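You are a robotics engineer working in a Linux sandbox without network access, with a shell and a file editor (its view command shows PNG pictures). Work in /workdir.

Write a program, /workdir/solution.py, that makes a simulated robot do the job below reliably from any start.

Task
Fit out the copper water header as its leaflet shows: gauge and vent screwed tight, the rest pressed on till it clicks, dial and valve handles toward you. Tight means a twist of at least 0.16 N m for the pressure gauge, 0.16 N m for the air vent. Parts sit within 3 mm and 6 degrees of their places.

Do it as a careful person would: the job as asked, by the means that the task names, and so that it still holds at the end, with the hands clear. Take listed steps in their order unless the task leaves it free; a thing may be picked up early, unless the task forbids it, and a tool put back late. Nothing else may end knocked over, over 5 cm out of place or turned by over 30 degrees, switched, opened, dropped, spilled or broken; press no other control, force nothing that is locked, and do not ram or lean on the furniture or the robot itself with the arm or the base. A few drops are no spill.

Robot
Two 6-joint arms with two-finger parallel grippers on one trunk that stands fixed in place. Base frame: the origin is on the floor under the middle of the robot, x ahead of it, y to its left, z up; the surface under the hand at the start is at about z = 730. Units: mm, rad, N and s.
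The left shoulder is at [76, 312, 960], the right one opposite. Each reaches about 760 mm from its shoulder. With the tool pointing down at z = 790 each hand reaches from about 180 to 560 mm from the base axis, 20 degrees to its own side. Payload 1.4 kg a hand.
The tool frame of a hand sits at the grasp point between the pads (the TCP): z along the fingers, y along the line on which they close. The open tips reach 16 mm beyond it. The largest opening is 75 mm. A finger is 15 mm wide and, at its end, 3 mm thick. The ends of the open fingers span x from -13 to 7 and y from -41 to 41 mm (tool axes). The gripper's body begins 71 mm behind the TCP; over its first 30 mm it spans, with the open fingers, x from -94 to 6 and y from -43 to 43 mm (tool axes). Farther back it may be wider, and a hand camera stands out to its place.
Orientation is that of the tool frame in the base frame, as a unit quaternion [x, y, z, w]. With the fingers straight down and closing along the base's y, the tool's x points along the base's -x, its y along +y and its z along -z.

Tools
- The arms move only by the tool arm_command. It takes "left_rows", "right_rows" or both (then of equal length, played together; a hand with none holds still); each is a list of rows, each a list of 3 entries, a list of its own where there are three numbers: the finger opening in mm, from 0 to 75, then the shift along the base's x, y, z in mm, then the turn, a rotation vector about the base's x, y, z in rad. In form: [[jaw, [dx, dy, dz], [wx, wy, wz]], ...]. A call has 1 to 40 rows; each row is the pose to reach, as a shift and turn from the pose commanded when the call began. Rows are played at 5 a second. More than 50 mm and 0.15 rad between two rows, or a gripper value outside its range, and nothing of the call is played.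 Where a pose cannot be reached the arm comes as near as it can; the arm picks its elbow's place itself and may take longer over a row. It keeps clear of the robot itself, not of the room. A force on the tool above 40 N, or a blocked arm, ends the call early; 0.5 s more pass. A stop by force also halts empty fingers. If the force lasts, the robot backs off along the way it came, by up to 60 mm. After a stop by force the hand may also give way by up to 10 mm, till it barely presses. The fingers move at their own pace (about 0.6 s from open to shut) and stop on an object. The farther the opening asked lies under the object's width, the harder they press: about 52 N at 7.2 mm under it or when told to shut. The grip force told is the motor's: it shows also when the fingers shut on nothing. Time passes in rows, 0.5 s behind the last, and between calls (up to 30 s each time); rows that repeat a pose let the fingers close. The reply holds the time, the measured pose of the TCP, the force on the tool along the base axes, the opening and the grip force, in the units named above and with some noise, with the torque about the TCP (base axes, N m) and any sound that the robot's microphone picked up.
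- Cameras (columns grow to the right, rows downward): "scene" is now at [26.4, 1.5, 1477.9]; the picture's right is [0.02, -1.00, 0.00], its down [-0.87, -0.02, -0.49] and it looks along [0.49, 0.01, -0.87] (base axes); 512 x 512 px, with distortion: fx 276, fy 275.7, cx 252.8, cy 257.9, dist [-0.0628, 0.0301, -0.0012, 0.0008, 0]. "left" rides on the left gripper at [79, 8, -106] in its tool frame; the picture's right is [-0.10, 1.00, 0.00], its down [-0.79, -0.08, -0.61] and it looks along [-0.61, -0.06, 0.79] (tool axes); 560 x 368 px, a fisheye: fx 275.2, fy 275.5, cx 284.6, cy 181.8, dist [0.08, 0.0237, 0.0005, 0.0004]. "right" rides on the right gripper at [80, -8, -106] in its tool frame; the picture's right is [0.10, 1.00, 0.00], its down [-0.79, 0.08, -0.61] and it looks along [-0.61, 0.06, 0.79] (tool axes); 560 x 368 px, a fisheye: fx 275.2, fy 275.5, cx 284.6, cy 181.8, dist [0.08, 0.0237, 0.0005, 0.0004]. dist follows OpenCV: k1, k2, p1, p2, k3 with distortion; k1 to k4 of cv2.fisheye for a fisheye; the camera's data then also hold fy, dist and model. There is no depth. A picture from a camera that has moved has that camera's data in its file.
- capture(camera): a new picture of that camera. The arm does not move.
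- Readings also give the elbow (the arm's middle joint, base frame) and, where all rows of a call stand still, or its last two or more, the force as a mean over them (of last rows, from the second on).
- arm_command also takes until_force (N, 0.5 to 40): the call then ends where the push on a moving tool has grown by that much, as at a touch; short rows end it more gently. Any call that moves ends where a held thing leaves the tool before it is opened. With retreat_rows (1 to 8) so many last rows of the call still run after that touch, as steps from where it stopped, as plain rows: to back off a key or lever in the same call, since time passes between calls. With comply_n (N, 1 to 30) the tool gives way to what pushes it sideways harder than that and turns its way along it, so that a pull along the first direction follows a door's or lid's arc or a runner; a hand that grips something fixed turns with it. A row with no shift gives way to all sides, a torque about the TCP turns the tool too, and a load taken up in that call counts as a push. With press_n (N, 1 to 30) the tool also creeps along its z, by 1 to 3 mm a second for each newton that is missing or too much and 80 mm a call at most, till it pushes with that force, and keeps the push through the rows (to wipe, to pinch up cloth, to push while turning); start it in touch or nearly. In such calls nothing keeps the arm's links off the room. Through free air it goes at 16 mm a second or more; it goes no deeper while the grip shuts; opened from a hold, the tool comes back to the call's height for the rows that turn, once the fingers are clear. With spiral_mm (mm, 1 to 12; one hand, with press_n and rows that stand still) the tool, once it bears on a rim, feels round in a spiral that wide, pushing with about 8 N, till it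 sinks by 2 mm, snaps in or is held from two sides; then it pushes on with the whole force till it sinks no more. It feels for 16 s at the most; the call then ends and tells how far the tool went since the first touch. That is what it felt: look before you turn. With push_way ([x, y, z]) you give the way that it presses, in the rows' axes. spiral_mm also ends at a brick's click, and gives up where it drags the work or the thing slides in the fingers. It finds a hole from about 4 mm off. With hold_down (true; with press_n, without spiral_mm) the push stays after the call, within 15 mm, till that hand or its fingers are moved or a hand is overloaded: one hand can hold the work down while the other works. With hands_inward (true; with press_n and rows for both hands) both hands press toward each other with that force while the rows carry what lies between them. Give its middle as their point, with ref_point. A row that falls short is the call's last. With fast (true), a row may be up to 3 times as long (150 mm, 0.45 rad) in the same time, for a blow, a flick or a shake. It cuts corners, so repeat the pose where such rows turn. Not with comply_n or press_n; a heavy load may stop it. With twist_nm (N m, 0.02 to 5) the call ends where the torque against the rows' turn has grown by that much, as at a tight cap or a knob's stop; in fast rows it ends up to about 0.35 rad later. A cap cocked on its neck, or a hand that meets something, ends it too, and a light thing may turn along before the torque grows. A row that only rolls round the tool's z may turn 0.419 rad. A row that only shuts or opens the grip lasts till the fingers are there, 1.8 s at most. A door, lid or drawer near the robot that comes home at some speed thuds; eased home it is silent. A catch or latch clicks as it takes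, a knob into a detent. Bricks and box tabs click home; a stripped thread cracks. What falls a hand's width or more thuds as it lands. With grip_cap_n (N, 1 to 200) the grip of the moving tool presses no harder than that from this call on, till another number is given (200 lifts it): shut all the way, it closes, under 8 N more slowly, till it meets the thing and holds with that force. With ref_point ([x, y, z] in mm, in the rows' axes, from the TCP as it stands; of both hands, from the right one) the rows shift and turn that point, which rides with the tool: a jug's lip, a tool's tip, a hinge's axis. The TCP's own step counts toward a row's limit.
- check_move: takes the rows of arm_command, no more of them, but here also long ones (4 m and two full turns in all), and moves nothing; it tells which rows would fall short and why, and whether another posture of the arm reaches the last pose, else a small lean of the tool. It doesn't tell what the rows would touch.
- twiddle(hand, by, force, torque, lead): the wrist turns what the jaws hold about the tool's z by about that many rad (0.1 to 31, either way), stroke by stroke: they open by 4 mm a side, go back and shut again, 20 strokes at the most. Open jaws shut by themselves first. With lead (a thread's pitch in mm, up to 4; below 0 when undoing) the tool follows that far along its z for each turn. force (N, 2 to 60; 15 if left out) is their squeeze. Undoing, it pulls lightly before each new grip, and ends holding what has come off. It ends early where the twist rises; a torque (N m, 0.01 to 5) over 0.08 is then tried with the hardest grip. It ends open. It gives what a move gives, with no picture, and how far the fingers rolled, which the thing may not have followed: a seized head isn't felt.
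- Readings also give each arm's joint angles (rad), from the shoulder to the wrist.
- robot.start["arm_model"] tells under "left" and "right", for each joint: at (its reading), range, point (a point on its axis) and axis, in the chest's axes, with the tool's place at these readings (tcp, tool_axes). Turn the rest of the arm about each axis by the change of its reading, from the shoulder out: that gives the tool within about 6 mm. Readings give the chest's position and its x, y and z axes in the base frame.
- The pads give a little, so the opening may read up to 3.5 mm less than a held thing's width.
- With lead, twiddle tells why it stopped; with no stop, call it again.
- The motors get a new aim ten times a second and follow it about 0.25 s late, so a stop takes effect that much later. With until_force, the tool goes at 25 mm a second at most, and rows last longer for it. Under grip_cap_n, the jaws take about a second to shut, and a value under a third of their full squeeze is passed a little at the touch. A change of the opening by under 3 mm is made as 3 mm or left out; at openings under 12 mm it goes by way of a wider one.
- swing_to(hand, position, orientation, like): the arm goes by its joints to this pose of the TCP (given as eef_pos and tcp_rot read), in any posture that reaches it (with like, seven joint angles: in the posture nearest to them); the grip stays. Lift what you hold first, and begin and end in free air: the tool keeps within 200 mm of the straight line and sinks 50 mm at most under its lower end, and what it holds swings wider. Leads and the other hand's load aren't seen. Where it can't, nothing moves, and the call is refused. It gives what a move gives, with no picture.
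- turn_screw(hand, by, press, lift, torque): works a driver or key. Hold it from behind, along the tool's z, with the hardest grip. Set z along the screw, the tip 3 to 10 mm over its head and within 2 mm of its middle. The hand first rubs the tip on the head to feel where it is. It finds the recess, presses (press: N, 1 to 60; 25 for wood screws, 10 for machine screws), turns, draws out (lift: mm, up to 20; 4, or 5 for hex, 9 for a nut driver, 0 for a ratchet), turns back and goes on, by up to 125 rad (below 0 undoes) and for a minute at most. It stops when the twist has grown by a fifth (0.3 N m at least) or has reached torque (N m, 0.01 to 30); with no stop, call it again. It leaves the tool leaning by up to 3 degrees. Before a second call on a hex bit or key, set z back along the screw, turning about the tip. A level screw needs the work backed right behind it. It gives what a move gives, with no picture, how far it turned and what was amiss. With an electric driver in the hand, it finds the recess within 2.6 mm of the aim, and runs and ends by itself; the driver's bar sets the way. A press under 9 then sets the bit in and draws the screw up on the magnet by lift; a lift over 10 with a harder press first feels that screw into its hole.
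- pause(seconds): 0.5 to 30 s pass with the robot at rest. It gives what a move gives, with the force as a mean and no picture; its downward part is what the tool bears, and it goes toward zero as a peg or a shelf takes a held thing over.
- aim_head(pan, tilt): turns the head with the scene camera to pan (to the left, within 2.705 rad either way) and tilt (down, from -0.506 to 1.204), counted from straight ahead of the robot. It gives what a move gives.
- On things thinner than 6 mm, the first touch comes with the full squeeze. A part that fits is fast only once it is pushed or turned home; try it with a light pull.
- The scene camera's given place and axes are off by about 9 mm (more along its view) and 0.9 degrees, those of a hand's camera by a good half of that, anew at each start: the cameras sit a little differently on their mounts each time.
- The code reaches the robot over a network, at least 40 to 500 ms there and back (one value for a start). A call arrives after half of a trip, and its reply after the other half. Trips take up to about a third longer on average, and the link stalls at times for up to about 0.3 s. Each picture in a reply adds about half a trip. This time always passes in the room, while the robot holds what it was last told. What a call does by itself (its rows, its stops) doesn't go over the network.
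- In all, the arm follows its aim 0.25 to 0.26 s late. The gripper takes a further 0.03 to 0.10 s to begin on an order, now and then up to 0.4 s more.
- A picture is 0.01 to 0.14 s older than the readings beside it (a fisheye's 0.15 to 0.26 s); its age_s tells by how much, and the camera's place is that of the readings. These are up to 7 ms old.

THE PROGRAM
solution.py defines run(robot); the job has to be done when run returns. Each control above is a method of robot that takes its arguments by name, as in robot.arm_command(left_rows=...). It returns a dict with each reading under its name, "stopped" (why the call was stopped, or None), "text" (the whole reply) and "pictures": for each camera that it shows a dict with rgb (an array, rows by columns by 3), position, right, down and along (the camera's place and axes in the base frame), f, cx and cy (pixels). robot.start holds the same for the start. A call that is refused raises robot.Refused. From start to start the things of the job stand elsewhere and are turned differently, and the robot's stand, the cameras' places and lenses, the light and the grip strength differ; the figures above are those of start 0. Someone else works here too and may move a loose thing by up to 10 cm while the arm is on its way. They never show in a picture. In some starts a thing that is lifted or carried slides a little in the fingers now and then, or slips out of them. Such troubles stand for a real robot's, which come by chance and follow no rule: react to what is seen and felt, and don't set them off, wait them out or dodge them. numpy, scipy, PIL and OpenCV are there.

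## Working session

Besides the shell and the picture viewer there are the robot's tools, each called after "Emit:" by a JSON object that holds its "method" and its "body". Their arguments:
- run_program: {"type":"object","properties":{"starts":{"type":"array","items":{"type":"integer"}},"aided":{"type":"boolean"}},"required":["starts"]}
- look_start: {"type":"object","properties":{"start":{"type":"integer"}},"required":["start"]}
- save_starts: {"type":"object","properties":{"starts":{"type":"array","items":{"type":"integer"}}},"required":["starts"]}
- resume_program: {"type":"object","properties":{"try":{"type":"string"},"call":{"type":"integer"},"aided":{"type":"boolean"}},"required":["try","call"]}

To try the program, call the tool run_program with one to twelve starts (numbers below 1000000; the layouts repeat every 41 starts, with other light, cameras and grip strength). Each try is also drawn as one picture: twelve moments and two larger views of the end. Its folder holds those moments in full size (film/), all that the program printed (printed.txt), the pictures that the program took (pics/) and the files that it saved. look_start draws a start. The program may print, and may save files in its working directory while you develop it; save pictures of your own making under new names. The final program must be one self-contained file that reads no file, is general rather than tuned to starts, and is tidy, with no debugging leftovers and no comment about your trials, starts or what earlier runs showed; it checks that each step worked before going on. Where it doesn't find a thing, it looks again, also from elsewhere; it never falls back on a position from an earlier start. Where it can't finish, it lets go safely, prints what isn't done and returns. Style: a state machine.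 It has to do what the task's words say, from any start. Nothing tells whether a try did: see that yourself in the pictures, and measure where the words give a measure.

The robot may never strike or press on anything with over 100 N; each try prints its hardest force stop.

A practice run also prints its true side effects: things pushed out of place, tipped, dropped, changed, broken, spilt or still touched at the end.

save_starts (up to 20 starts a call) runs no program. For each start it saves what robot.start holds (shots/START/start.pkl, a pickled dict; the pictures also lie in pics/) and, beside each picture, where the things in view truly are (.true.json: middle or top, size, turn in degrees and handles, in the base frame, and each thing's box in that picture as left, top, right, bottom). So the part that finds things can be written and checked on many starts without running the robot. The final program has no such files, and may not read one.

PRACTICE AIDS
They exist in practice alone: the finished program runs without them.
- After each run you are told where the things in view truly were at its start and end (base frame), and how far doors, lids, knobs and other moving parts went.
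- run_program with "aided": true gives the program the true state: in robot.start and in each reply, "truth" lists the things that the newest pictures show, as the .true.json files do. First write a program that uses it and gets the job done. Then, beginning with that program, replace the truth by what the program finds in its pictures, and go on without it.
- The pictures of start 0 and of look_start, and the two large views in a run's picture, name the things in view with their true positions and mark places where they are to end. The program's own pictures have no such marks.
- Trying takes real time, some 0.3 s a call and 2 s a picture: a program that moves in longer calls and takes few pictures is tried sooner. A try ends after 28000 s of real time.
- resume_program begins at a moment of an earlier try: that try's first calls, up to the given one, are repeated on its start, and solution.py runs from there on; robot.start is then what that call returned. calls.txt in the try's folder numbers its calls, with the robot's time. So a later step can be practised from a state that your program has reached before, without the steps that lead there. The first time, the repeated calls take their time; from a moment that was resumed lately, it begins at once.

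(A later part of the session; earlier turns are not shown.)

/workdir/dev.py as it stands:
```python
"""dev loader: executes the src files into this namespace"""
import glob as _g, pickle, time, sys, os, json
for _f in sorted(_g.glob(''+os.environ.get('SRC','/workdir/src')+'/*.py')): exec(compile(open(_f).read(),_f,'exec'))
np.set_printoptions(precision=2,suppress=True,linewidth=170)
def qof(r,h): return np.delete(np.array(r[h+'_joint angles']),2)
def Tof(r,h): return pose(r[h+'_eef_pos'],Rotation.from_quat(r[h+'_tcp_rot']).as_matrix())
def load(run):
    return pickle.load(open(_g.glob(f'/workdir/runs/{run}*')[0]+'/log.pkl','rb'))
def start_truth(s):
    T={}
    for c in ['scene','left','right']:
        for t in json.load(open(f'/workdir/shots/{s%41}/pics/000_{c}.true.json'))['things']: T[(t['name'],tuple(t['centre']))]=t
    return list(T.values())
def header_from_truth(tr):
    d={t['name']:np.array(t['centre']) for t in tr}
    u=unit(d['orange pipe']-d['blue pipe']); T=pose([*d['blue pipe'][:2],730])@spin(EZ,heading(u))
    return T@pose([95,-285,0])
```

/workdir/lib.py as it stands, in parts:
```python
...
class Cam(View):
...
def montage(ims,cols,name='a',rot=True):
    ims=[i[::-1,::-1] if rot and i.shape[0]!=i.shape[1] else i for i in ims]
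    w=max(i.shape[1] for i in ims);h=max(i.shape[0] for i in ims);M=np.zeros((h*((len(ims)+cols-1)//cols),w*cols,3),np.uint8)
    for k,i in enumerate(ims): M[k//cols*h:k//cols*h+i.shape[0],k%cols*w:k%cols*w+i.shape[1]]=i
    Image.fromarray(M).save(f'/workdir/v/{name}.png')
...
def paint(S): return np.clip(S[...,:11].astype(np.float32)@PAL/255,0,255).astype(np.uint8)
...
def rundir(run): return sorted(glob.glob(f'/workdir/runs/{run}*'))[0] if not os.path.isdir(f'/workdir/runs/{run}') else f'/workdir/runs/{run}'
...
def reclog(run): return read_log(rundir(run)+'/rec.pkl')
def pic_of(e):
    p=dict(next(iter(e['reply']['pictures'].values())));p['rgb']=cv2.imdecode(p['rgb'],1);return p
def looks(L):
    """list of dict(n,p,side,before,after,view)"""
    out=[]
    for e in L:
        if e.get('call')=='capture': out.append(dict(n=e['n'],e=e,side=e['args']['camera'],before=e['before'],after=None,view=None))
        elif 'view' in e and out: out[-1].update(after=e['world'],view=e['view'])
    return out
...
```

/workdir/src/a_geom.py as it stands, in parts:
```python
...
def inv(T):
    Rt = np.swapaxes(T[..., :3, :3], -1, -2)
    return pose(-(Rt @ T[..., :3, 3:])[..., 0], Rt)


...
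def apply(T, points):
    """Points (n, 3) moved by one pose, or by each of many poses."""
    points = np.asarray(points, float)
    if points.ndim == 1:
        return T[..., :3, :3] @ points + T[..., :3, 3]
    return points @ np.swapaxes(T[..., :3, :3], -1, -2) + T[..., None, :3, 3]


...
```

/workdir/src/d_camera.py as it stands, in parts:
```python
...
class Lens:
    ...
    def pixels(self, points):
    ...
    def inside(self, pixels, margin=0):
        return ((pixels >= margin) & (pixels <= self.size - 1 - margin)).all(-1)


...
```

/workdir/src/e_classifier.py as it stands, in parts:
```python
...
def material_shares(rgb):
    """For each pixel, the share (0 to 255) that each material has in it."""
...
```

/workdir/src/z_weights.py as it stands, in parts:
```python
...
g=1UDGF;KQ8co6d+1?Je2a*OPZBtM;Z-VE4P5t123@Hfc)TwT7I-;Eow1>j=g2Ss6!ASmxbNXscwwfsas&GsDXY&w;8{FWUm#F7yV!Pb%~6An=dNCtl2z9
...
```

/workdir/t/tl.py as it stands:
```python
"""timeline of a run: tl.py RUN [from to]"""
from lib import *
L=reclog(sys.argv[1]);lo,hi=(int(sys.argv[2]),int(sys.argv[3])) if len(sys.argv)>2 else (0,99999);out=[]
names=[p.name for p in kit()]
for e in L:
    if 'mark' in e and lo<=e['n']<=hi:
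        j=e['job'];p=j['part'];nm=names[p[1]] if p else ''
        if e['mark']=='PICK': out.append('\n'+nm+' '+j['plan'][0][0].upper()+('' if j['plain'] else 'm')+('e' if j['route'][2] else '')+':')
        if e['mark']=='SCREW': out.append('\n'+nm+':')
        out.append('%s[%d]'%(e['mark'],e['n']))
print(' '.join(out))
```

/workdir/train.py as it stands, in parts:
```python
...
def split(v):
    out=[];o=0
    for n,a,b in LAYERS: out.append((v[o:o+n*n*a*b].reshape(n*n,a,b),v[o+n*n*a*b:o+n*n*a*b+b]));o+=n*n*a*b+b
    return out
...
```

Emit:
{"method": "run_program", "body": {"starts": [137,125,129,138,143,148,149,154,161,155,126,146], "aided": true}}

```text
start 137: the program ran to its end; ended at 2164 s after 1100 calls; force stops 0; side effects: wm white pipe is still touched; picture: runs/045_start137/film.png
truly, at the start (base frame, mm): red valve middle [338.0, 60.0, 741.0], turned -159.0 degrees; red pipe middle [415.0, 265.0, 781.0], turned 90.0 degrees; blue valve middle [251.0, 95.0, 741.0], turned -132.0 degrees; blue pipe middle [315.0, 265.0, 781.0], turned 90.0 degrees; white valve middle [555.0, -161.0, 741.0], turned 38.0 degrees; white pipe middle [365.0, 265.0, 781.0], turned 90.0 degrees; orange valve middle [437.0, 338.0, 741.0], turned 7.0 degrees; orange pipe middle [465.0, 265.0, 781.0], turned 90.0 degrees; stop cap middle [551.0, 140.0, 745.0], turned 32.0 degrees; stop cap middle [240.0, -118.0, 745.0], turned 120.0 degrees; pressure gauge middle [226.0, -77.0, 749.0], turned -20.0 degrees; air vent middle [294.0, -204.0, 746.0], turned 119.0 degrees; thumb nut middle [305.0, 385.0, 737.0], turned 90.0 degrees; thumb nut middle [375.0, 385.0, 737.0], turned 90.0 degrees; red crank middle [485.0, 378.0, 745.0], turned -90.0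 degrees; clear cover middle [270.0, 558.0, 746.0], turned -90.0 degrees
truly, at the end (base frame, mm): red valve middle [405.0, 105.0, 822.0], turned -89.0 degrees; red pipe middle [415.0, 265.0, 781.0], turned 90.0 degrees; blue valve middle [405.0, 55.0, 822.0], turned -89.0 degrees; blue pipe middle [315.0, 265.0, 781.0], turned 90.0 degrees; white valve middle [406.0, -46.0, 822.0], turned -88.0 degrees; white pipe middle [413.0, -50.0, 903.0], turned 116.0 degrees; orange valve middle [405.0, -95.0, 822.0], turned -90.0 degrees; orange pipe middle [410.0, -95.0, 877.0], turned 38.0 degrees; stop cap middle [410.0, -145.0, 805.0], turned 52.0 degrees; stop cap middle [410.0, 5.0, 805.0], turned 158.0 degrees; pressure gauge middle [410.0, 170.0, 823.0], turned -89.0 degrees; air vent middle [410.0, -210.0, 821.0], turned 45.0 degrees; leaflet middle [702.0, 113.0, 863.0], turned -90.0 degrees
PUT_DOWN: the left hand met something.
  ^ [86] pressure gauge
PUT_DOWN: the left hand met something.
  ^ [92] pressure gauge
PUT_DOWN: the left hand met something.
  ^ [99] pressure gauge
PUT_DOWN: the left hand met something.
  ^ [105] pressure gauge
PUT_DOWN: the right hand met something.
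  ^ [390] air vent
PUT_DOWN: the right hand met something.
  ^ [395] air vent
PUT_DOWN: the right hand met something.
  ^ [400] air vent
PUT_DOWN: the right hand met something.
  ^ [405] air vent
PICK: the air vent isn't where it was.
  ^ [414] air vent
PICK: the inner stop cap isn't where it was.
  ^ [580] inner stop cap
PICK: the white valve isn't where it was.
  ^ [762] white valve
PICK: the white pipe isn't where it was.
  ^ [1017] white pipe
SET_ON: the white pipe didn't go in.
  ^ [1100] white pipe
too many troubles
[1100] END t=2163 real=3613 cpu=317 pics=275

start 125: the program ran to its end; ended at 1751 s after 855 calls; force stops 0; side effects: none; picture: runs/045_start125/film.png
truly, at the start (base frame, mm): red valve middle [456.0, -240.0, 741.0], turned -32.0 degrees; red pipe middle [365.0, 165.0, 781.0], turned 90.0 degrees; blue valve middle [201.0, 108.0, 741.0], turned -133.0 degrees; blue pipe middle [265.0, 165.0, 781.0], turned 90.0 degrees; white valve middle [342.0, -452.0, 741.0], turned -92.0 degrees; white pipe middle [315.0, 165.0, 781.0], turned 90.0 degrees; orange valve middle [417.0, -146.0, 743.0], turned 165.0 degrees; orange pipe middle [415.0, 165.0, 781.0], turned 90.0 degrees; stop cap middle [478.0, 151.0, 745.0], turned 162.0 degrees; stop cap middle [316.0, -364.0, 745.0], turned 3.0 degrees; pressure gauge middle [312.0, -284.0, 749.0], turned -11.0 degrees; air vent middle [458.0, -301.0, 746.0], turned -145.0 degrees; thumb nut middle [255.0, 285.0, 737.0], turned 90.0 degrees; thumb nut middle [325.0, 285.0, 737.0], turned 90.0 degrees; red crank middle [435.0, 277.0, 745.0], turned -90.0 degrees; leaflet middle [652.0, -32.0, 863.0], turned -80.0 degrees
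truly, at the end (base frame, mm): red valve middle [355.0, 5.0, 822.0], turned -90.0 degrees; red pipe middle [359.0, 6.0, 877.0], turned -11.0 degrees; blue valve middle [355.0, -45.0, 822.0], turned -90.0 degrees; blue pipe middle [360.0, -45.0, 877.0], turned 45.0 degrees; white valve middle [342.0, -452.0, 741.0], turned -92.0 degrees; white pipe middle [315.0, 165.0, 781.0], turned 90.0 degrees; orange valve middle [355.0, -195.0, 822.0], turned -90.0 degrees; orange pipe middle [361.0, -194.0, 877.0], turned 128.0 degrees; stop cap middle [360.0, -245.0, 805.0], turned -152.0 degrees; stop cap middle [360.0, -95.0, 805.0], turned 125.0 degrees; pressure gauge middle [360.0, 70.0, 823.0], turned -89.0 degrees; air vent middle [360.0, -310.0, 821.0], turned 112.0 degrees; clear cover middle [220.0, 457.0, 746.0], turned -90.0 degrees; turntable base middle [335.0, 457.0, 758.0], turned -90.0 degrees; thumb nut middle [255.0, 285.0, 737.0], turned 90.0 degrees
PICK: the pressure gauge isn't where it was.
  ^ [99] pressure gauge
PICK: the pressure gauge isn't where it was.
  ^ [105] pressure gauge
PICK: the fingers have no room round the pressure gauge.
  ^ [108] pressure gauge
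PICK: no free way was found for the left arm.
  ^ [577] blue valve
PICK: the blue valve isn't where it was.
  ^ [580] blue valve
Not done: white valve, white pipe.
[855] END t=1751 real=3027 cpu=252 pics=201

start 129: the program ran to its end; ended at 1859 s after 867 calls; force stops 0; side effects: none; picture: runs/045_start129/film.png
truly, at the start (base frame, mm): red valve middle [334.0, -334.0, 741.0], turned 151.0 degrees; red pipe middle [515.0, 215.0, 781.0], turned 90.0 degrees; blue valve middle [685.0, 228.0, 741.0], turned -179.0 degrees; blue pipe middle [415.0, 215.0, 781.0], turned 90.0 degrees; white valve middle [364.0, 140.0, 741.0], turned 142.0 degrees; white pipe middle [465.0, 215.0, 781.0], turned 90.0 degrees; orange valve middle [440.0, 79.0, 741.0], turned 161.0 degrees; orange pipe middle [565.0, 215.0, 781.0], turned 90.0 degrees; stop cap middle [418.0, -60.0, 745.0], turned -16.0 degrees; stop cap middle [330.0, -233.0, 745.0], turned 98.0 degrees; pressure gauge middle [564.0, -131.0, 747.0], turned -16.0 degrees; air vent middle [443.0, -134.0, 746.0], turned 60.0 degrees; clear cover middle [370.0, 507.0, 746.0], turned -90.0 degrees; thumb nut middle [405.0, 335.0, 737.0], turned 90.0 degrees; thumb nut middle [475.0, 335.0, 737.0], turned 90.0 degrees; turntable base middle [485.0, 507.0, 758.0], turned -90.0 degrees
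truly, at the end (base frame, mm): red valve middle [505.0, 55.0, 822.0], turned -89.0 degrees; red pipe middle [510.0, 54.0, 877.0], turned 56.0 degrees; blue valve middle [505.0, 5.0, 822.0], turned -90.0 degrees; blue pipe middle [510.0, 5.0, 877.0], turned 102.0 degrees; white valve middle [505.0, -95.0, 822.0], turned -91.0 degrees; white pipe middle [510.0, -95.0, 877.0], turned 124.0 degrees; orange valve middle [505.0, -146.0, 822.0], turned -89.0 degrees; orange pipe middle [511.0, -147.0, 877.0], turned 113.0 degrees; stop cap middle [510.0, -195.0, 805.0], turned -72.0 degrees; stop cap middle [510.0, -45.0, 805.0], turned 158.0 degrees; pressure gauge middle [319.0, 54.0, 749.0], turned 131.0 degrees; air vent middle [510.0, -260.0, 821.0], turned 157.0 degrees; clear cover middle [370.0, 507.0, 746.0], turned -90.0 degrees
PICK: the right hand met something.
  ^ [30] pressure gauge
PICK: the right hand met something.
  ^ [38] pressure gauge
PICK: the right hand met something.
  ^ [45] pressure gauge
PUT_DOWN: the pressure gauge isn't where it was left.
  ^ [92] pressure gauge
PICK: the air vent isn't where it was.
  ^ [178] air vent
PICK: the fingers didn't get the blue valve.
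  ^ [542] blue valve
PICK: the white pipe isn't where it was.
  ^ [738] white pipe
Not done: pressure gauge.
[867] END t=1859 real=3125 cpu=267 pics=212

start 138: the program ran to its end; ended at 2325 s after 1396 calls; force stops 1, the hardest at 40 N; side effects: none; picture: runs/045_start138/film.png
truly, at the start (base frame, mm): red valve middle [360.0, -374.0, 741.0], turned -20.0 degrees; red pipe middle [515.0, 215.0, 781.0], turned 90.0 degrees; blue valve middle [569.0, 0.0, 741.0], turned 160.0 degrees; blue pipe middle [415.0, 215.0, 781.0], turned 90.0 degrees; white valve middle [604.0, -312.0, 741.0], turned 180.0 degrees; white pipe middle [465.0, 215.0, 781.0], turned 90.0 degrees; orange valve middle [361.0, -272.0, 741.0], turned -80.0 degrees; orange pipe middle [565.0, 215.0, 781.0], turned 90.0 degrees; stop cap middle [600.0, 132.0, 745.0], turned -123.0 degrees; stop cap middle [370.0, 120.0, 745.0], turned 132.0 degrees; pressure gauge middle [460.0, -72.0, 748.0], turned 159.0 degrees; air vent middle [317.0, -146.0, 746.0], turned -173.0 degrees; clear cover middle [370.0, 507.0, 746.0], turned -90.0 degrees; thumb nut middle [405.0, 335.0, 737.0], turned 90.0 degrees; thumb nut middle [475.0, 335.0, 737.0], turned 90.0 degrees; turntable base middle [485.0, 507.0, 758.0], turned -90.0 degrees
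truly, at the end (base frame, mm): red valve middle [505.0, 55.0, 822.0], turned -90.0 degrees; red pipe middle [509.0, 56.0, 877.0], turned 69.0 degrees; blue valve middle [504.0, 5.0, 822.0], turned -89.0 degrees; blue pipe middle [508.0, 6.0, 877.0], turned 23.0 degrees; white valve middle [505.0, -95.0, 822.0], turned -91.0 degrees; white pipe middle [510.0, -95.0, 877.0], turned 128.0 degrees; orange valve middle [505.0, -145.0, 822.0], turned -90.0 degrees; orange pipe middle [511.0, -145.0, 877.0], turned 112.0 degrees; stop cap middle [510.0, -195.0, 805.0], turned -84.0 degrees; stop cap middle [510.0, -45.0, 805.0], turned 154.0 degrees; pressure gauge middle [510.0, 120.0, 823.0], turned -92.0 degrees; air vent middle [510.0, -260.0, 821.0], turned 157.0 degrees; clear cover middle [370.0, 507.0, 746.0], turned -90.0 degrees
PICK: the outer stop cap isn't where it was.
  ^ [886] outer stop cap
CARRY: the blue valve sits otherwise in the fingers.
  ^ [1096] blue valve
PICK: the red valve isn't where it was.
  ^ [1146] red valve
PICK: the white pipe isn't where it was.
  ^ [1256] white pipe
The header is fitted out.
[1396] END t=2325 real=4035 cpu=265 pics=267

start 143: the program ran to its end; ended at 3028 s after 2022 calls; force stops 0; side effects: none; picture: runs/045_start143/film.png
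truly, at the start (base frame, mm): red valve middle [343.0, -125.0, 741.0], turned 8.0 degrees; red pipe middle [465.0, 265.0, 781.0], turned 90.0 degrees; blue valve middle [306.0, 192.0, 741.0], turned 59.0 degrees; blue pipe middle [365.0, 265.0, 781.0], turned 90.0 degrees; white valve middle [305.0, 1.0, 741.0], turned -60.0 degrees; white pipe middle [415.0, 265.0, 781.0], turned 90.0 degrees; orange valve middle [573.0, 143.0, 741.0], turned 137.0 degrees; orange pipe middle [515.0, 265.0, 781.0], turned 90.0 degrees; stop cap middle [370.0, 14.0, 745.0], turned 170.0 degrees; stop cap middle [553.0, -53.0, 745.0], turned -54.0 degrees; pressure gauge middle [512.0, -238.0, 746.0], turned -37.0 degrees; air vent middle [581.0, -227.0, 746.0], turned 22.0 degrees; thumb nut middle [355.0, 385.0, 737.0], turned 90.0 degrees; thumb nut middle [425.0, 385.0, 737.0], turned 90.0 degrees; red crank middle [535.0, 378.0, 745.0], turned -90.0 degrees
truly, at the end (base frame, mm): red valve middle [455.0, 105.0, 822.0], turned -90.0 degrees; red pipe middle [459.0, 106.0, 877.0], turned 56.0 degrees; blue valve middle [455.0, 55.0, 822.0], turned -89.0 degrees; blue pipe middle [459.0, 56.0, 877.0], turned 2.0 degrees; white valve middle [455.0, -45.0, 822.0], turned -89.0 degrees; white pipe middle [459.0, -46.0, 877.0], turned 82.0 degrees; orange valve middle [455.0, -94.0, 822.0], turned -91.0 degrees; orange pipe middle [460.0, -93.0, 877.0], turned 126.0 degrees; stop cap middle [460.0, -145.0, 805.0], turned -122.0 degrees; stop cap middle [460.0, 5.0, 805.0], turned -98.0 degrees; pressure gauge middle [512.0, -238.0, 746.0], turned -37.0 degrees; air vent middle [460.0, -210.0, 821.0], turned -46.0 degrees; clear cover middle [320.0, 558.0, 746.0], turned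 -90.0 degrees
SET_ON: the air vent didn't go in.
  ^ [225] air vent
SET_ON: the air vent didn't go in.
  ^ [329] air vent
SET_ON: the air vent didn't go in.
  ^ [460] air vent
SET_ON: the air vent didn't go in.
  ^ [560] air vent
SET_ON: the air vent didn't go in.
  ^ [676] air vent
SET_ON: the air vent didn't go in.
  ^ [761] air vent
SET_ON: the air vent didn't go in.
  ^ [878] air vent
SET_ON: the air vent didn't go in.
  ^ [979] air vent
SET_ON: the air vent didn't go in.
  ^ [1110] air vent
SET_ON: the air vent didn't go in.
  ^ [1230] air vent
CARRY: the white pipe sits otherwise in the fingers.
  ^ [1776] white pipe
SET_ON: the white pipe didn't go in.
  ^ [1870] white pipe
Not done: pressure gauge.
[2022] END t=3028 real=5471 cpu=493 pics=547

start 148: the program ran to its end; ended at 2140 s after 1071 calls; force stops 0; side effects: none; picture: runs/045_start148/film.png
truly, at the start (base frame, mm): red valve middle [535.0, -125.0, 741.0], turned 167.0 degrees; red pipe middle [415.0, 265.0, 781.0], turned 90.0 degrees; blue valve middle [549.0, 176.0, 741.0], turned 38.0 degrees; blue pipe middle [315.0, 265.0, 781.0], turned 90.0 degrees; white valve middle [272.0, 28.0, 741.0], turned 76.0 degrees; white pipe middle [365.0, 265.0, 781.0], turned 90.0 degrees; orange valve middle [505.0, 86.0, 741.0], turned -8.0 degrees; orange pipe middle [465.0, 265.0, 781.0], turned 90.0 degrees; stop cap middle [468.0, -99.0, 745.0], turned -11.0 degrees; stop cap middle [500.0, -23.0, 745.0], turned -30.0 degrees; pressure gauge middle [451.0, -248.0, 751.0], turned 96.0 degrees; air vent middle [208.0, -144.0, 746.0], turned 128.0 degrees; clear cover middle [270.0, 557.0, 746.0], turned -90.0 degrees; thumb nut middle [305.0, 385.0, 737.0], turned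 90.0 degrees; turntable base middle [385.0, 557.0, 758.0], turned -90.0 degrees; thumb nut middle [375.0, 385.0, 737.0], turned 90.0 degrees
truly, at the end (base frame, mm): red valve middle [405.0, 106.0, 822.0], turned -90.0 degrees; red pipe middle [409.0, 107.0, 877.0], turned 63.0 degrees; blue valve middle [405.0, 55.0, 822.0], turned -91.0 degrees; blue pipe middle [410.0, 55.0, 877.0], turned 134.0 degrees; white valve middle [404.0, -45.0, 822.0], turned -90.0 degrees; white pipe middle [596.0, -101.0, 738.0], turned -12.0 degrees; orange valve middle [405.0, -95.0, 822.0], turned -89.0 degrees; orange pipe middle [410.0, -94.0, 877.0], turned 58.0 degrees; stop cap middle [410.0, -145.0, 805.0], turned 36.0 degrees; stop cap middle [410.0, 5.0, 805.0], turned -64.0 degrees; pressure gauge middle [410.0, 170.0, 823.0], turned -90.0 degrees; air vent middle [410.0, -210.0, 821.0], turned -134.0 degrees; clear cover middle [270.0, 557.0, 746.0], turned -90.0 degrees; thumb nut middle [305.0, 385.0, 737.0], turned 90.0 degrees; turntable base middle [385.0, 557.0, 758.0], turned -90.0 degrees
PICK: the air vent isn't where it was.
  ^ [203] air vent
PICK: the red valve isn't where it was.
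  ^ [683] red valve
PICK: the white pipe isn't where it was.
  ^ [799] white pipe
SET_ON: the white pipe sits otherwise in the fingers.
  ^ [839] white pipe
Not done: white pipe.
[1071] END t=2140 real=3620 cpu=323 pics=257

start 149: the program ran to its end; ended at 1837 s after 941 calls; force stops 0; side effects: none; picture: runs/045_start149/film.png
truly, at the start (base frame, mm): red valve middle [399.0, -127.0, 741.0], turned 179.0 degrees; red pipe middle [515.0, 215.0, 781.0], turned 90.0 degrees; blue valve middle [320.0, 94.0, 741.0], turned 54.0 degrees; blue pipe middle [415.0, 215.0, 781.0], turned 90.0 degrees; white valve middle [298.0, -90.0, 741.0], turned -141.0 degrees; white pipe middle [465.0, 215.0, 781.0], turned 90.0 degrees; orange valve middle [363.0, -241.0, 741.0], turned 156.0 degrees; orange pipe middle [565.0, 215.0, 781.0], turned 90.0 degrees; stop cap middle [615.0, 60.0, 745.0], turned -26.0 degrees; stop cap middle [399.0, 9.0, 745.0], turned -154.0 degrees; pressure gauge middle [543.0, -297.0, 753.0], turned 8.0 degrees; air vent middle [437.0, -134.0, 746.0], turned -179.0 degrees; clear cover middle [370.0, 507.0, 746.0], turned -90.0 degrees; thumb nut middle [405.0, 335.0, 737.0], turned 90.0 degrees; turntable base middle [485.0, 507.0, 758.0], turned -90.0 degrees; thumb nut middle [475.0, 335.0, 737.0], turned 90.0 degrees
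truly, at the end (base frame, mm): red valve middle [505.0, 55.0, 822.0], turned -90.0 degrees; red pipe middle [510.0, 55.0, 877.0], turned 28.0 degrees; blue valve middle [505.0, 5.0, 822.0], turned -90.0 degrees; blue pipe middle [510.0, 5.0, 877.0], turned 27.0 degrees; white valve middle [505.0, -95.0, 822.0], turned -93.0 degrees; white pipe middle [510.0, -94.0, 877.0], turned 41.0 degrees; orange valve middle [506.0, -145.0, 822.0], turned -91.0 degrees; orange pipe middle [512.0, -146.0, 877.0], turned 113.0 degrees; stop cap middle [510.0, -195.0, 805.0], turned -26.0 degrees; stop cap middle [510.0, -45.0, 805.0], turned 135.0 degrees; pressure gauge middle [510.0, 120.0, 823.0], turned -91.0 degrees; air vent middle [510.0, -260.0, 821.0], turned -11.0 degrees; clear cover middle [370.0, 507.0, 746.0], turned -90.0 degrees
CARRY: the pressure gauge sits otherwise in the fingers.
  ^ [59] pressure gauge
PICK: the white valve isn't where it was.
  ^ [573] white valve
PICK: the white valve slipped out of the fingers.
  ^ [606] white valve
The header is fitted out.
[941] END t=1837 real=3239 cpu=240 pics=214

start 154: the program ran to its end; ended at 1601 s after 1063 calls; force stops 0; side effects: none; picture: runs/045_start154/film.png
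truly, at the start (base frame, mm): red valve middle [355.0, 117.0, 762.0], turned 47.0 degrees; red pipe middle [365.0, 165.0, 781.0], turned 90.0 degrees; blue valve middle [493.0, -23.0, 741.0], turned -91.0 degrees; blue pipe middle [265.0, 165.0, 781.0], turned 90.0 degrees; white valve middle [480.0, -304.0, 741.0], turned -17.0 degrees; white pipe middle [315.0, 165.0, 781.0], turned 90.0 degrees; orange valve middle [468.0, 70.0, 741.0], turned -40.0 degrees; orange pipe middle [415.0, 165.0, 781.0], turned 90.0 degrees; stop cap middle [244.0, 25.0, 745.0], turned -153.0 degrees; stop cap middle [280.0, -149.0, 745.0], turned 41.0 degrees; pressure gauge middle [332.0, -350.0, 752.0], turned 52.0 degrees; air vent middle [445.0, -252.0, 746.0], turned -112.0 degrees; thumb nut middle [325.0, 285.0, 737.0], turned 90.0 degrees; thumb nut middle [255.0, 285.0, 737.0], turned 90.0 degrees; red crank middle [435.0, 278.0, 745.0], turned -90.0 degrees; green gear middle [470.0, 395.0, 760.0], turned -50.0 degrees
truly, at the end (base frame, mm): red valve middle [355.0, 5.0, 822.0], turned -89.0 degrees; red pipe middle [360.0, 5.0, 877.0], turned 84.0 degrees; blue valve middle [355.0, -45.0, 822.0], turned -90.0 degrees; blue pipe middle [360.0, -45.0, 877.0], turned 61.0 degrees; white valve middle [355.0, -145.0, 822.0], turned -91.0 degrees; white pipe middle [359.0, -145.0, 877.0], turned 84.0 degrees; orange valve middle [355.0, -195.0, 822.0], turned -90.0 degrees; orange pipe middle [360.0, -196.0, 877.0], turned 123.0 degrees; stop cap middle [360.0, -95.0, 805.0], turned 154.0 degrees; stop cap middle [360.0, -245.0, 805.0], turned -3.0 degrees; pressure gauge middle [332.0, -350.0, 752.0], turned 52.0 degrees; air vent middle [360.0, -310.0, 821.0],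 turned 160.0 degrees; clear cover middle [220.0, 458.0, 746.0], turned -90.0 degrees; turntable base middle [335.0, 458.0, 758.0], turned -90.0 degrees
CARRY: the orange valve sits otherwise in the fingers.
  ^ [373] orange valve
PICK: the white valve isn't where it was.
  ^ [422] white valve
CARRY: the blue valve sits otherwise in the fingers.
  ^ [500] blue valve
SET_ON: the white pipe didn't go in.
  ^ [724] white pipe
SET_ON: the white pipe didn't go in.
  ^ [801] white pipe
SET_ON: the white pipe didn't go in.
  ^ [894] white pipe
Not done: pressure gauge.
[1063] END t=1601 real=3168 cpu=274 pics=284

start 161: the program ran to its end; ended at 1807 s after 962 calls; force stops 0; side effects: none; picture: runs/045_start161/film.png
truly, at the start (base frame, mm): red valve middle [406.0, -34.0, 741.0], turned 74.0 degrees; red pipe middle [515.0, 165.0, 781.0], turned 90.0 degrees; blue valve middle [528.0, 226.0, 741.0], turned 125.0 degrees; blue pipe middle [415.0, 165.0, 781.0], turned 90.0 degrees; white valve middle [589.0, -47.0, 741.0], turned 29.0 degrees; white pipe middle [465.0, 165.0, 781.0], turned 90.0 degrees; orange valve middle [341.0, 75.0, 741.0], turned 147.0 degrees; orange pipe middle [565.0, 165.0, 781.0], turned 90.0 degrees; stop cap middle [648.0, 138.0, 745.0], turned 20.0 degrees; stop cap middle [332.0, -71.0, 745.0], turned -65.0 degrees; pressure gauge middle [458.0, -328.0, 746.0], turned 35.0 degrees; air vent middle [390.0, -318.0, 746.0], turned -87.0 degrees; clear cover middle [370.0, 457.0, 746.0], turned -90.0 degrees; thumb nut middle [405.0, 285.0, 737.0], turned 90.0 degrees; turntable base middle [485.0, 457.0, 758.0], turned -90.0 degrees; thumb nut middle [475.0, 285.0, 737.0], turned 90.0 degrees
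truly, at the end (base frame, mm): red valve middle [505.0, 5.0, 822.0], turned -89.0 degrees; red pipe middle [510.0, 5.0, 877.0], turned 21.0 degrees; blue valve middle [505.0, -45.0, 822.0], turned -90.0 degrees; blue pipe middle [509.0, -44.0, 877.0], turned 130.0 degrees; white valve middle [505.0, -145.0, 822.0], turned -89.0 degrees; white pipe middle [510.0, -145.0, 877.0], turned 23.0 degrees; orange valve middle [506.0, -195.0, 822.0], turned -90.0 degrees; orange pipe middle [513.0, -194.0, 877.0], turned 90.0 degrees; stop cap middle [510.0, -95.0, 805.0], turned 7.0 degrees; stop cap middle [510.0, -245.0, 805.0], turned -50.0 degrees; pressure gauge middle [510.0, 70.0, 823.0], turned -90.0 degrees; air vent middle [510.0, -310.0, 821.0], turned -100.0 degrees; clear cover middle [370.0, 457.0, 746.0], turned -90.0 degrees
PICK: the fingers have no room round the white valve.
  ^ [109] white valve
PICK: the blue valve isn't where it was.
  ^ [608] blue valve
PICK: the fingers have no room round the blue valve.
  ^ [679] blue valve
CARRY: the blue valve sits otherwise in the fingers.
  ^ [713] blue valve
PUT_DOWN: the blue valve isn't where it was left.
  ^ [723] blue valve
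The header is fitted out.
[962] END t=1807 real=3168 cpu=272 pics=218

start 155: the program ran to its end; ended at 3402 s after 1581 calls; force stops 0; side effects: none; picture: runs/045_start155/film.png
truly, at the start (base frame, mm): red valve middle [631.0, 190.0, 741.0], turned -155.0 degrees; red pipe middle [515.0, 315.0, 781.0], turned 90.0 degrees; blue valve middle [390.0, 368.0, 741.0], turned -2.0 degrees; blue pipe middle [415.0, 315.0, 781.0], turned 90.0 degrees; white valve middle [649.0, -121.0, 741.0], turned -35.0 degrees; white pipe middle [465.0, 315.0, 781.0], turned 90.0 degrees; orange valve middle [463.0, -78.0, 762.0], turned 14.0 degrees; orange pipe middle [565.0, 315.0, 781.0], turned 90.0 degrees; stop cap middle [640.0, 268.0, 745.0], turned -138.0 degrees; stop cap middle [589.0, 10.0, 745.0], turned -133.0 degrees; pressure gauge middle [316.0, 28.0, 741.0], turned -172.0 degrees; air vent middle [453.0, -202.0, 746.0], turned -45.0 degrees; clear cover middle [370.0, 608.0, 746.0], turned -90.0 degrees; thumb nut middle [405.0, 435.0, 737.0], turned 90.0 degrees; thumb nut middle [475.0, 435.0, 737.0], turned 90.0 degrees; turntable base middle [485.0, 608.0, 758.0], turned -90.0 degrees
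truly, at the end (base frame, mm): red valve middle [505.0, 156.0, 822.0], turned -89.0 degrees; red pipe middle [509.0, 157.0, 877.0], turned 6.0 degrees; blue valve middle [505.0, 105.0, 822.0], turned -89.0 degrees; blue pipe middle [510.0, 105.0, 877.0], turned 51.0 degrees; white valve middle [505.0, 5.0, 822.0], turned -89.0 degrees; white pipe middle [511.0, 5.0, 877.0], turned 24.0 degrees; orange valve middle [505.0, -45.0, 822.0], turned -90.0 degrees; orange pipe middle [510.0, -45.0, 877.0], turned 40.0 degrees; stop cap middle [510.0, 55.0, 805.0], turned -123.0 degrees; stop cap middle [510.0, -95.0, 805.0], turned -130.0 degrees; pressure gauge middle [510.0, 220.0, 823.0], turned -92.0 degrees; air vent middle [510.0, -160.0, 821.0], turned 175.0 degrees; clear cover middle [370.0, 608.0, 746.0], turned -90.0 degrees
PICK: the white valve isn't where it was.
  ^ [1149] white valve
PICK: the white valve isn't where it was.
  ^ [1156] white valve
PICK: the white valve isn't where it was.
  ^ [1165] white valve
PICK: the fingers didn't get the white valve.
  ^ [1179] white valve
PICK: the white valve isn't where it was.
  ^ [1186] white valve
PICK: the white valve isn't where it was.
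  ^ [1193] white valve
CARRY: the red valve sits otherwise in the fingers.
  ^ [1297] red valve
The header is fitted out.
[1581] END t=3402 real=5241 cpu=390 pics=294

start 126: the program ran to its end; ended at 1826 s after 1013 calls; force stops 1, the hardest at 41 N; side effects: none; picture: runs/045_start126/film.png
truly, at the start (base frame, mm): red valve middle [533.0, -307.0, 741.0], turned -49.0 degrees; red pipe middle [465.0, 215.0, 781.0], turned 90.0 degrees; blue valve middle [325.0, -20.0, 741.0], turned -159.0 degrees; blue pipe middle [365.0, 215.0, 781.0], turned 90.0 degrees; white valve middle [580.0, -339.0, 741.0], turned 16.0 degrees; white pipe middle [415.0, 215.0, 781.0], turned 90.0 degrees; orange valve middle [339.0, -118.0, 741.0], turned 1.0 degrees; orange pipe middle [515.0, 215.0, 781.0], turned 90.0 degrees; stop cap middle [396.0, -161.0, 745.0], turned 52.0 degrees; stop cap middle [543.0, -105.0, 745.0], turned -99.0 degrees; pressure gauge middle [596.0, -287.0, 741.0], turned -113.0 degrees; air vent middle [421.0, -314.0, 746.0], turned -84.0 degrees; clear cover middle [320.0, 508.0, 746.0], turned -90.0 degrees; thumb nut middle [355.0, 335.0, 737.0], turned 90.0 degrees; thumb nut middle [425.0, 335.0, 737.0], turned 90.0 degrees; turntable base middle [435.0, 508.0, 758.0], turned -90.0 degrees
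truly, at the end (base frame, mm): red valve middle [455.0, 55.0, 822.0], turned -89.0 degrees; red pipe middle [459.0, 56.0, 877.0], turned 5.0 degrees; blue valve middle [455.0, 5.0, 822.0], turned -90.0 degrees; blue pipe middle [459.0, 6.0, 877.0], turned 15.0 degrees; white valve middle [582.0, -341.0, 741.0], turned 15.0 degrees; white pipe middle [415.0, 215.0, 781.0], turned 90.0 degrees; orange valve middle [455.0, -144.0, 822.0], turned -91.0 degrees; orange pipe middle [460.0, -144.0, 877.0], turned 126.0 degrees; stop cap middle [460.0, -195.0, 805.0], turned 62.0 degrees; stop cap middle [460.0, -45.0, 805.0], turned -71.0 degrees; pressure gauge middle [460.0, 120.0, 823.0], turned -90.0 degrees; air vent middle [460.0, -260.0, 821.0], turned 33.0 degrees; clear cover middle [320.0, 508.0, 746.0], turned -90.0 degrees
PICK: the right hand met something.
  ^ [96] pressure gauge
CARRY: the air vent slipped out of the fingers.
  ^ [307] air vent
SET_ON: the air vent didn't go in.
  ^ [444] air vent
PICK: the left hand was stopped.
  ^ [683] blue valve
Not done: white valve, white pipe.
[1013] END t=1826 real=3304 cpu=298 pics=255

start 146: the program ran to its end; ended at 2975 s after 1458 calls; force stops 0; side effects: none; picture: runs/045_start146/film.png
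truly, at the start (base frame, mm): red valve middle [476.0, 81.0, 741.0], turned 75.0 degrees; red pipe middle [365.0, 265.0, 781.0], turned 90.0 degrees; blue valve middle [505.0, 280.0, 741.0], turned 140.0 degrees; blue pipe middle [265.0, 265.0, 781.0], turned 90.0 degrees; white valve middle [404.0, -209.0, 762.0], turned -105.0 degrees; white pipe middle [315.0, 265.0, 781.0], turned 90.0 degrees; orange valve middle [475.0, -7.0, 741.0], turned -93.0 degrees; orange pipe middle [415.0, 265.0, 781.0], turned 90.0 degrees; stop cap middle [182.0, 98.0, 745.0], turned -27.0 degrees; stop cap middle [235.0, 24.0, 745.0], turned -165.0 degrees; pressure gauge middle [228.0, -244.0, 741.0], turned -131.0 degrees; air vent middle [455.0, -109.0, 746.0], turned -46.0 degrees; thumb nut middle [255.0, 385.0, 737.0], turned 90.0 degrees; thumb nut middle [325.0, 385.0, 737.0], turned 90.0 degrees; red crank middle [435.0, 377.0, 745.0], turned -90.0 degrees; green gear middle [470.0, 495.0, 760.0], turned -50.0 degrees
truly, at the end (base frame, mm): red valve middle [235.0, -131.0, 762.0], turned -114.0 degrees; red pipe middle [365.0, 265.0, 781.0], turned 90.0 degrees; blue valve middle [355.0, 55.0, 822.0], turned -90.0 degrees; blue pipe middle [265.0, 265.0, 781.0], turned 90.0 degrees; white valve middle [355.0, -45.0, 822.0], turned -90.0 degrees; white pipe middle [315.0, 265.0, 781.0], turned 90.0 degrees; orange valve middle [355.0, -95.0, 822.0], turned -90.0 degrees; orange pipe middle [415.0, 265.0, 781.0], turned 90.0 degrees; stop cap middle [360.0, 5.0, 805.0], turned -96.0 degrees; stop cap middle [360.0, -145.0, 805.0], turned 156.0 degrees; pressure gauge middle [360.0, 170.0, 823.0], turned -91.0 degrees; air vent middle [360.0, -210.0, 821.0], turned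 -59.0 degrees; clear cover middle [220.0, 557.0, 746.0], turned -90.0 degrees; thumb nut middle [255.0, 385.0, 737.0], turned 90.0 degrees; turntable base middle [335.0, 557.0, 758.0], turned -90.0 degrees; thumb nut middle [325.0, 385.0, 737.0], turned 90.0 degrees
PICK: the pressure gauge isn't where it was.
  ^ [27] pressure gauge
PICK: the left hand met something.
  ^ [287] pressure gauge
PUT_DOWN: the left hand met something.
  ^ [301] inner stop cap
PUT_DOWN: the left hand met something.
  ^ [308] inner stop cap
PUT_DOWN: the left hand met something.
  ^ [315] inner stop cap
PUT_DOWN: the left hand met something.
  ^ [322] inner stop cap
PICK: the right hand met something.
  ^ [753] pressure gauge
PICK: the right hand met something.
  ^ [762] pressure gauge
PICK: the fingers didn't get the pressure gauge.
  ^ [772] pressure gauge
PICK: the pressure gauge isn't where it was.
  ^ [777] pressure gauge
PICK: the blue valve isn't where it was.
  ^ [1332] blue valve
CARRY: the red valve sits otherwise in the fingers.
  ^ [1448] red valve
PUT_DOWN: the red valve isn't where it was left.
  ^ [1458] red valve
too many troubles
[1458] END t=2975 real=4745 cpu=557 pics=336
```

```bash
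cd /workdir; ls -la runs/045_*/rec.pkl | awk '{print $5/1e6}' | xargs; cat t/ev.py | head -30; for s in 125 143 154; do ./py t/tl.py 045_start$s | head -12 | cut -c1-260; done
```

```text
81.7169 103.063 85.4848 108.277 111.316 222.691 135.76 100.005 84.1536 116.648 119.545 87.8788
"""errors against the truth, look by look: ev.py RUN [from to]"""
from lib import *
run=rundir(sys.argv[1]);st=int(run.split('start')[1]);L=reclog(sys.argv[1]);lo,hi=(int(sys.argv[2]),int(sys.argv[3])) if len(sys.argv)>2 else (0,99999)
H=header_from_truth(start_truth(st));P=kit();state='';cur=None;truth=None
def err(d,i,truth,D):
    p=P[i];T=D@d['pose'];c=[]
    for t in truth:
        if is_part(t) and t['name'] in p.name:
            mid=[5,0,32] if p.kind.name=='valve' else [0,0,t['size'][2]/2]
            e=apply(T,mid)-np.array(t['centre']);tl=angle_between(T[:3,2],EZ)/DEG
            c.append((np.linalg.norm(e),'%s tilt %.1f/%.1f'%(e,tl,t['tilt'])+('' if p.kind.round else ' yaw %.1f'%(wrap(heading(T[:3,1])-t['yaw']*DEG)/DEG))+' foot %.0f'%(t['foot_top_z'][0]-730)))
    return min(c)[1] if c else '-'
if __name__=='__main__':
  for e in L:
    if 'mark' in e: state=e['mark'];cur=e['job']['part']
    if e.get('call')=='capture': truth=e['reply'].get('truth') or []
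    if 'view' in e and lo<=e['n']<=hi:
        S=e['world'];D=H@inv(S['header']);h=S['hands'][e['side']];s='%d %s %s %s sure %.2f'%(e['n'],state,e.get('caller'),e['side'][0],e['sure'])
        if cur and state not in('SURVEY',):
            d=S['parts'][cur[1]];s+=' '+d['name']+(' held %.2f '%h['rest']['sure'] if h['part'] is not None else ' ')+(err(d,cur[1],truth,D) if d['pose'] is not None else 'LOST')
        print(s)
ORIENT[0] SURVEY[4] CHOOSE[25] SEEK[25] CHOOSE[47] SEEK[47] CHOOSE[70] SEEK[70] CHOOSE[94] 
pressure gauge Lm: PICK[94] RECOVER[99] CHOOSE[100] 
pressure gauge Rm: PICK[100] RECOVER[105] CHOOSE[106] 
pressure gauge R: PICK[106] RECOVER[108] CHOOSE[109] 
pressure gauge R: PICK[109] CARRY[118] PUT_DOWN[121] CHOOSE[127] 
pressure gauge R: PICK[127] CARRY[136] PUT_DOWN[138] CHOOSE[147] SEEK[147] CHOOSE[153] 
pressure gauge L: PICK[153] CARRY[161] SET_ON[163] CHOOSE[176] 
pressure gauge: SCREW[176] CHECK[282] CHOOSE[282] 
air vent R: PICK[282] CARRY[291] PUT_DOWN[294] CHOOSE[300] 
air vent R: PICK[300] CARRY[308] PUT_DOWN[311] CHOOSE[318] 
air vent R: PICK[318] CARRY[327] SET_ON[329] CHOOSE[341] SEEK[341] CHOOSE[345] 
air vent: SCREW[345] CHECK[446] CHOOSE[446] 
ORIENT[0] SURVEY[4] CHOOSE[25] SEEK[25] CHOOSE[47] SEEK[47] CHOOSE[69] SEEK[69] CHOOSE[91] 
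air vent R: PICK[91] CARRY[99] PUT_DOWN[101] CHOOSE[107] 
air vent R: PICK[107] CARRY[116] SET_ON[118] RECOVER[225] CARRY[228] SET_ON[230] RECOVER[329] CARRY[332] PUT_DOWN[334] CHOOSE[339] 
air vent R: PICK[339] CARRY[347] SET_ON[349] RECOVER[460] CARRY[463] SET_ON[465] RECOVER[560] CARRY[563] PUT_DOWN[565] CHOOSE[572] 
air vent R: PICK[572] CARRY[581] SET_ON[583] RECOVER[676] CARRY[679] SET_ON[681] RECOVER[761] CARRY[764] PUT_DOWN[766] CHOOSE[772] 
air vent R: PICK[772] CARRY[780] SET_ON[782] RECOVER[878] CARRY[881] SET_ON[883] RECOVER[979] CARRY[982] PUT_DOWN[984] CHOOSE[989] SEEK[989] CHOOSE[995] 
air vent R: PICK[995] CARRY[1005] SET_ON[1007] RECOVER[1110] CARRY[1113] SET_ON[1115] RECOVER[1230] CARRY[1233] PUT_DOWN[1235] CHOOSE[1241] 
air vent R: PICK[1241] CARRY[1249] SET_ON[1251] CHOOSE[1267] 
air vent: SCREW[1267] CHECK[1366] CHOOSE[1366] 
outer stop cap R: PICK[1366] CARRY[1376] SET_ON[1378] PRESS[1390] CHECK[1398] CHOOSE[1398] 
inner stop cap R: PICK[1398] CARRY[1409] SET_ON[1411] PRESS[1421] CHECK[1432] CHOOSE[1432] 
orange valve L: PICK[1432] CARRY[1445] PUT_DOWN[1448] CHOOSE[1456] SEEK[1456] CHOOSE[1462] 
ORIENT[0] SURVEY[4] CHOOSE[25] SEEK[25] CHOOSE[47] SEEK[47] CHOOSE[70] SEEK[70] CHOOSE[94] 
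air vent R: PICK[94] CARRY[102] PUT_DOWN[105] CHOOSE[114] SEEK[114] CHOOSE[122] 
air vent R: PICK[122] CARRY[130] SET_ON[132] CHOOSE[175] 
air vent: SCREW[175] CHECK[275] CHOOSE[275] 
outer stop cap R: PICK[275] CARRY[283] SET_ON[285] PRESS[297] CHECK[305] CHOOSE[305] 
inner stop cap R: PICK[305] CARRY[313] SET_ON[315] PRESS[326] CHECK[335] CHOOSE[335] SEEK[335] CHOOSE[340] 
orange valve L: PICK[340] CARRY[348] PUT_DOWN[350] CHOOSE[356] SEEK[356] CHOOSE[362] 
orange valve R: PICK[362] CARRY[370] RECOVER[373] CARRY[375] PUT_DOWN[377] CHOOSE[386] 
orange valve R: PICK[386] CARRY[394] SET_ON[396] PRESS[405] CHECK[414] CHOOSE[416] SEEK[416] CHOOSE[420] 
white valve R: PICK[420] RECOVER[422] CHOOSE[423] SEEK[423] CHOOSE[427] 
white valve R: PICK[427] CARRY[436] PUT_DOWN[439] CHOOSE[448] SEEK[448] CHOOSE[456] 
white valve R: PICK[456] CARRY[464] SET_ON[466] PRESS[475] CHECK[485] CHOOSE[487] 
```

```bash
cd /workdir; cat > t/at.py <<'E'
"""at.py cols half spec... : spec = RUN:name:from:to[:max] ; raw and painted crops round a thing's true place"""
from lib import *
cols,half=int(sys.argv[1]),int(sys.argv[2]);ims=[]
for spec in sys.argv[3:]:
    run,name,a,b,*mx=spec.split(':');L=reclog(run);st=int(rundir(run).split('start')[1]);H=header_from_truth(start_truth(st));got=[]
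    for k in looks(L):
        if not int(a)<=k['n']<=int(b) or k['view'] is None: continue
        ts=[t for t in k['e']['reply'].get('truth') or [] if name in t['name']]
        if not ts: continue
        p=pic_of(k['e']);v=Cam(p,k['view']);c=apply(k['after']['header']@inv(H),ts[0]['centre']);px=v.pixels(c)
        if not v.lens.inside(px,5): continue
        got.append((np.linalg.norm(c-v.eye),k['n'],p['rgb'],px))
    if mx: got=sorted(sorted(got,key=lambda g:g[0])[:int(mx[0])],key=lambda g:g[1])
    for d,n,rgb,px in got:
        for im in (rgb,paint(material_shares(rgb))):
            im=cv2.getRectSubPix(im,(2*half,2*half),(float(px[0]),float(px[1])));im=np.ascontiguousarray(cv2.resize(im,(190,190),interpolation=cv2.INTER_CUBIC)[::-1,::-1]);cv2.putText(im,'%d:%d %d'%(st,n,d),(2,12),0,.45,(0,255,255),1);ims.append(im)
montage(ims,cols,'a',False)
E
./py t/at.py 8 50 045_start143:gauge:0:91:4 045_start154:gauge:0:94:4 "045_start125:white valve:0:94:4" "045_start126:white valve:0:94:4" 045_start129:gauge:90:180:4
```

```text
(no output)
```

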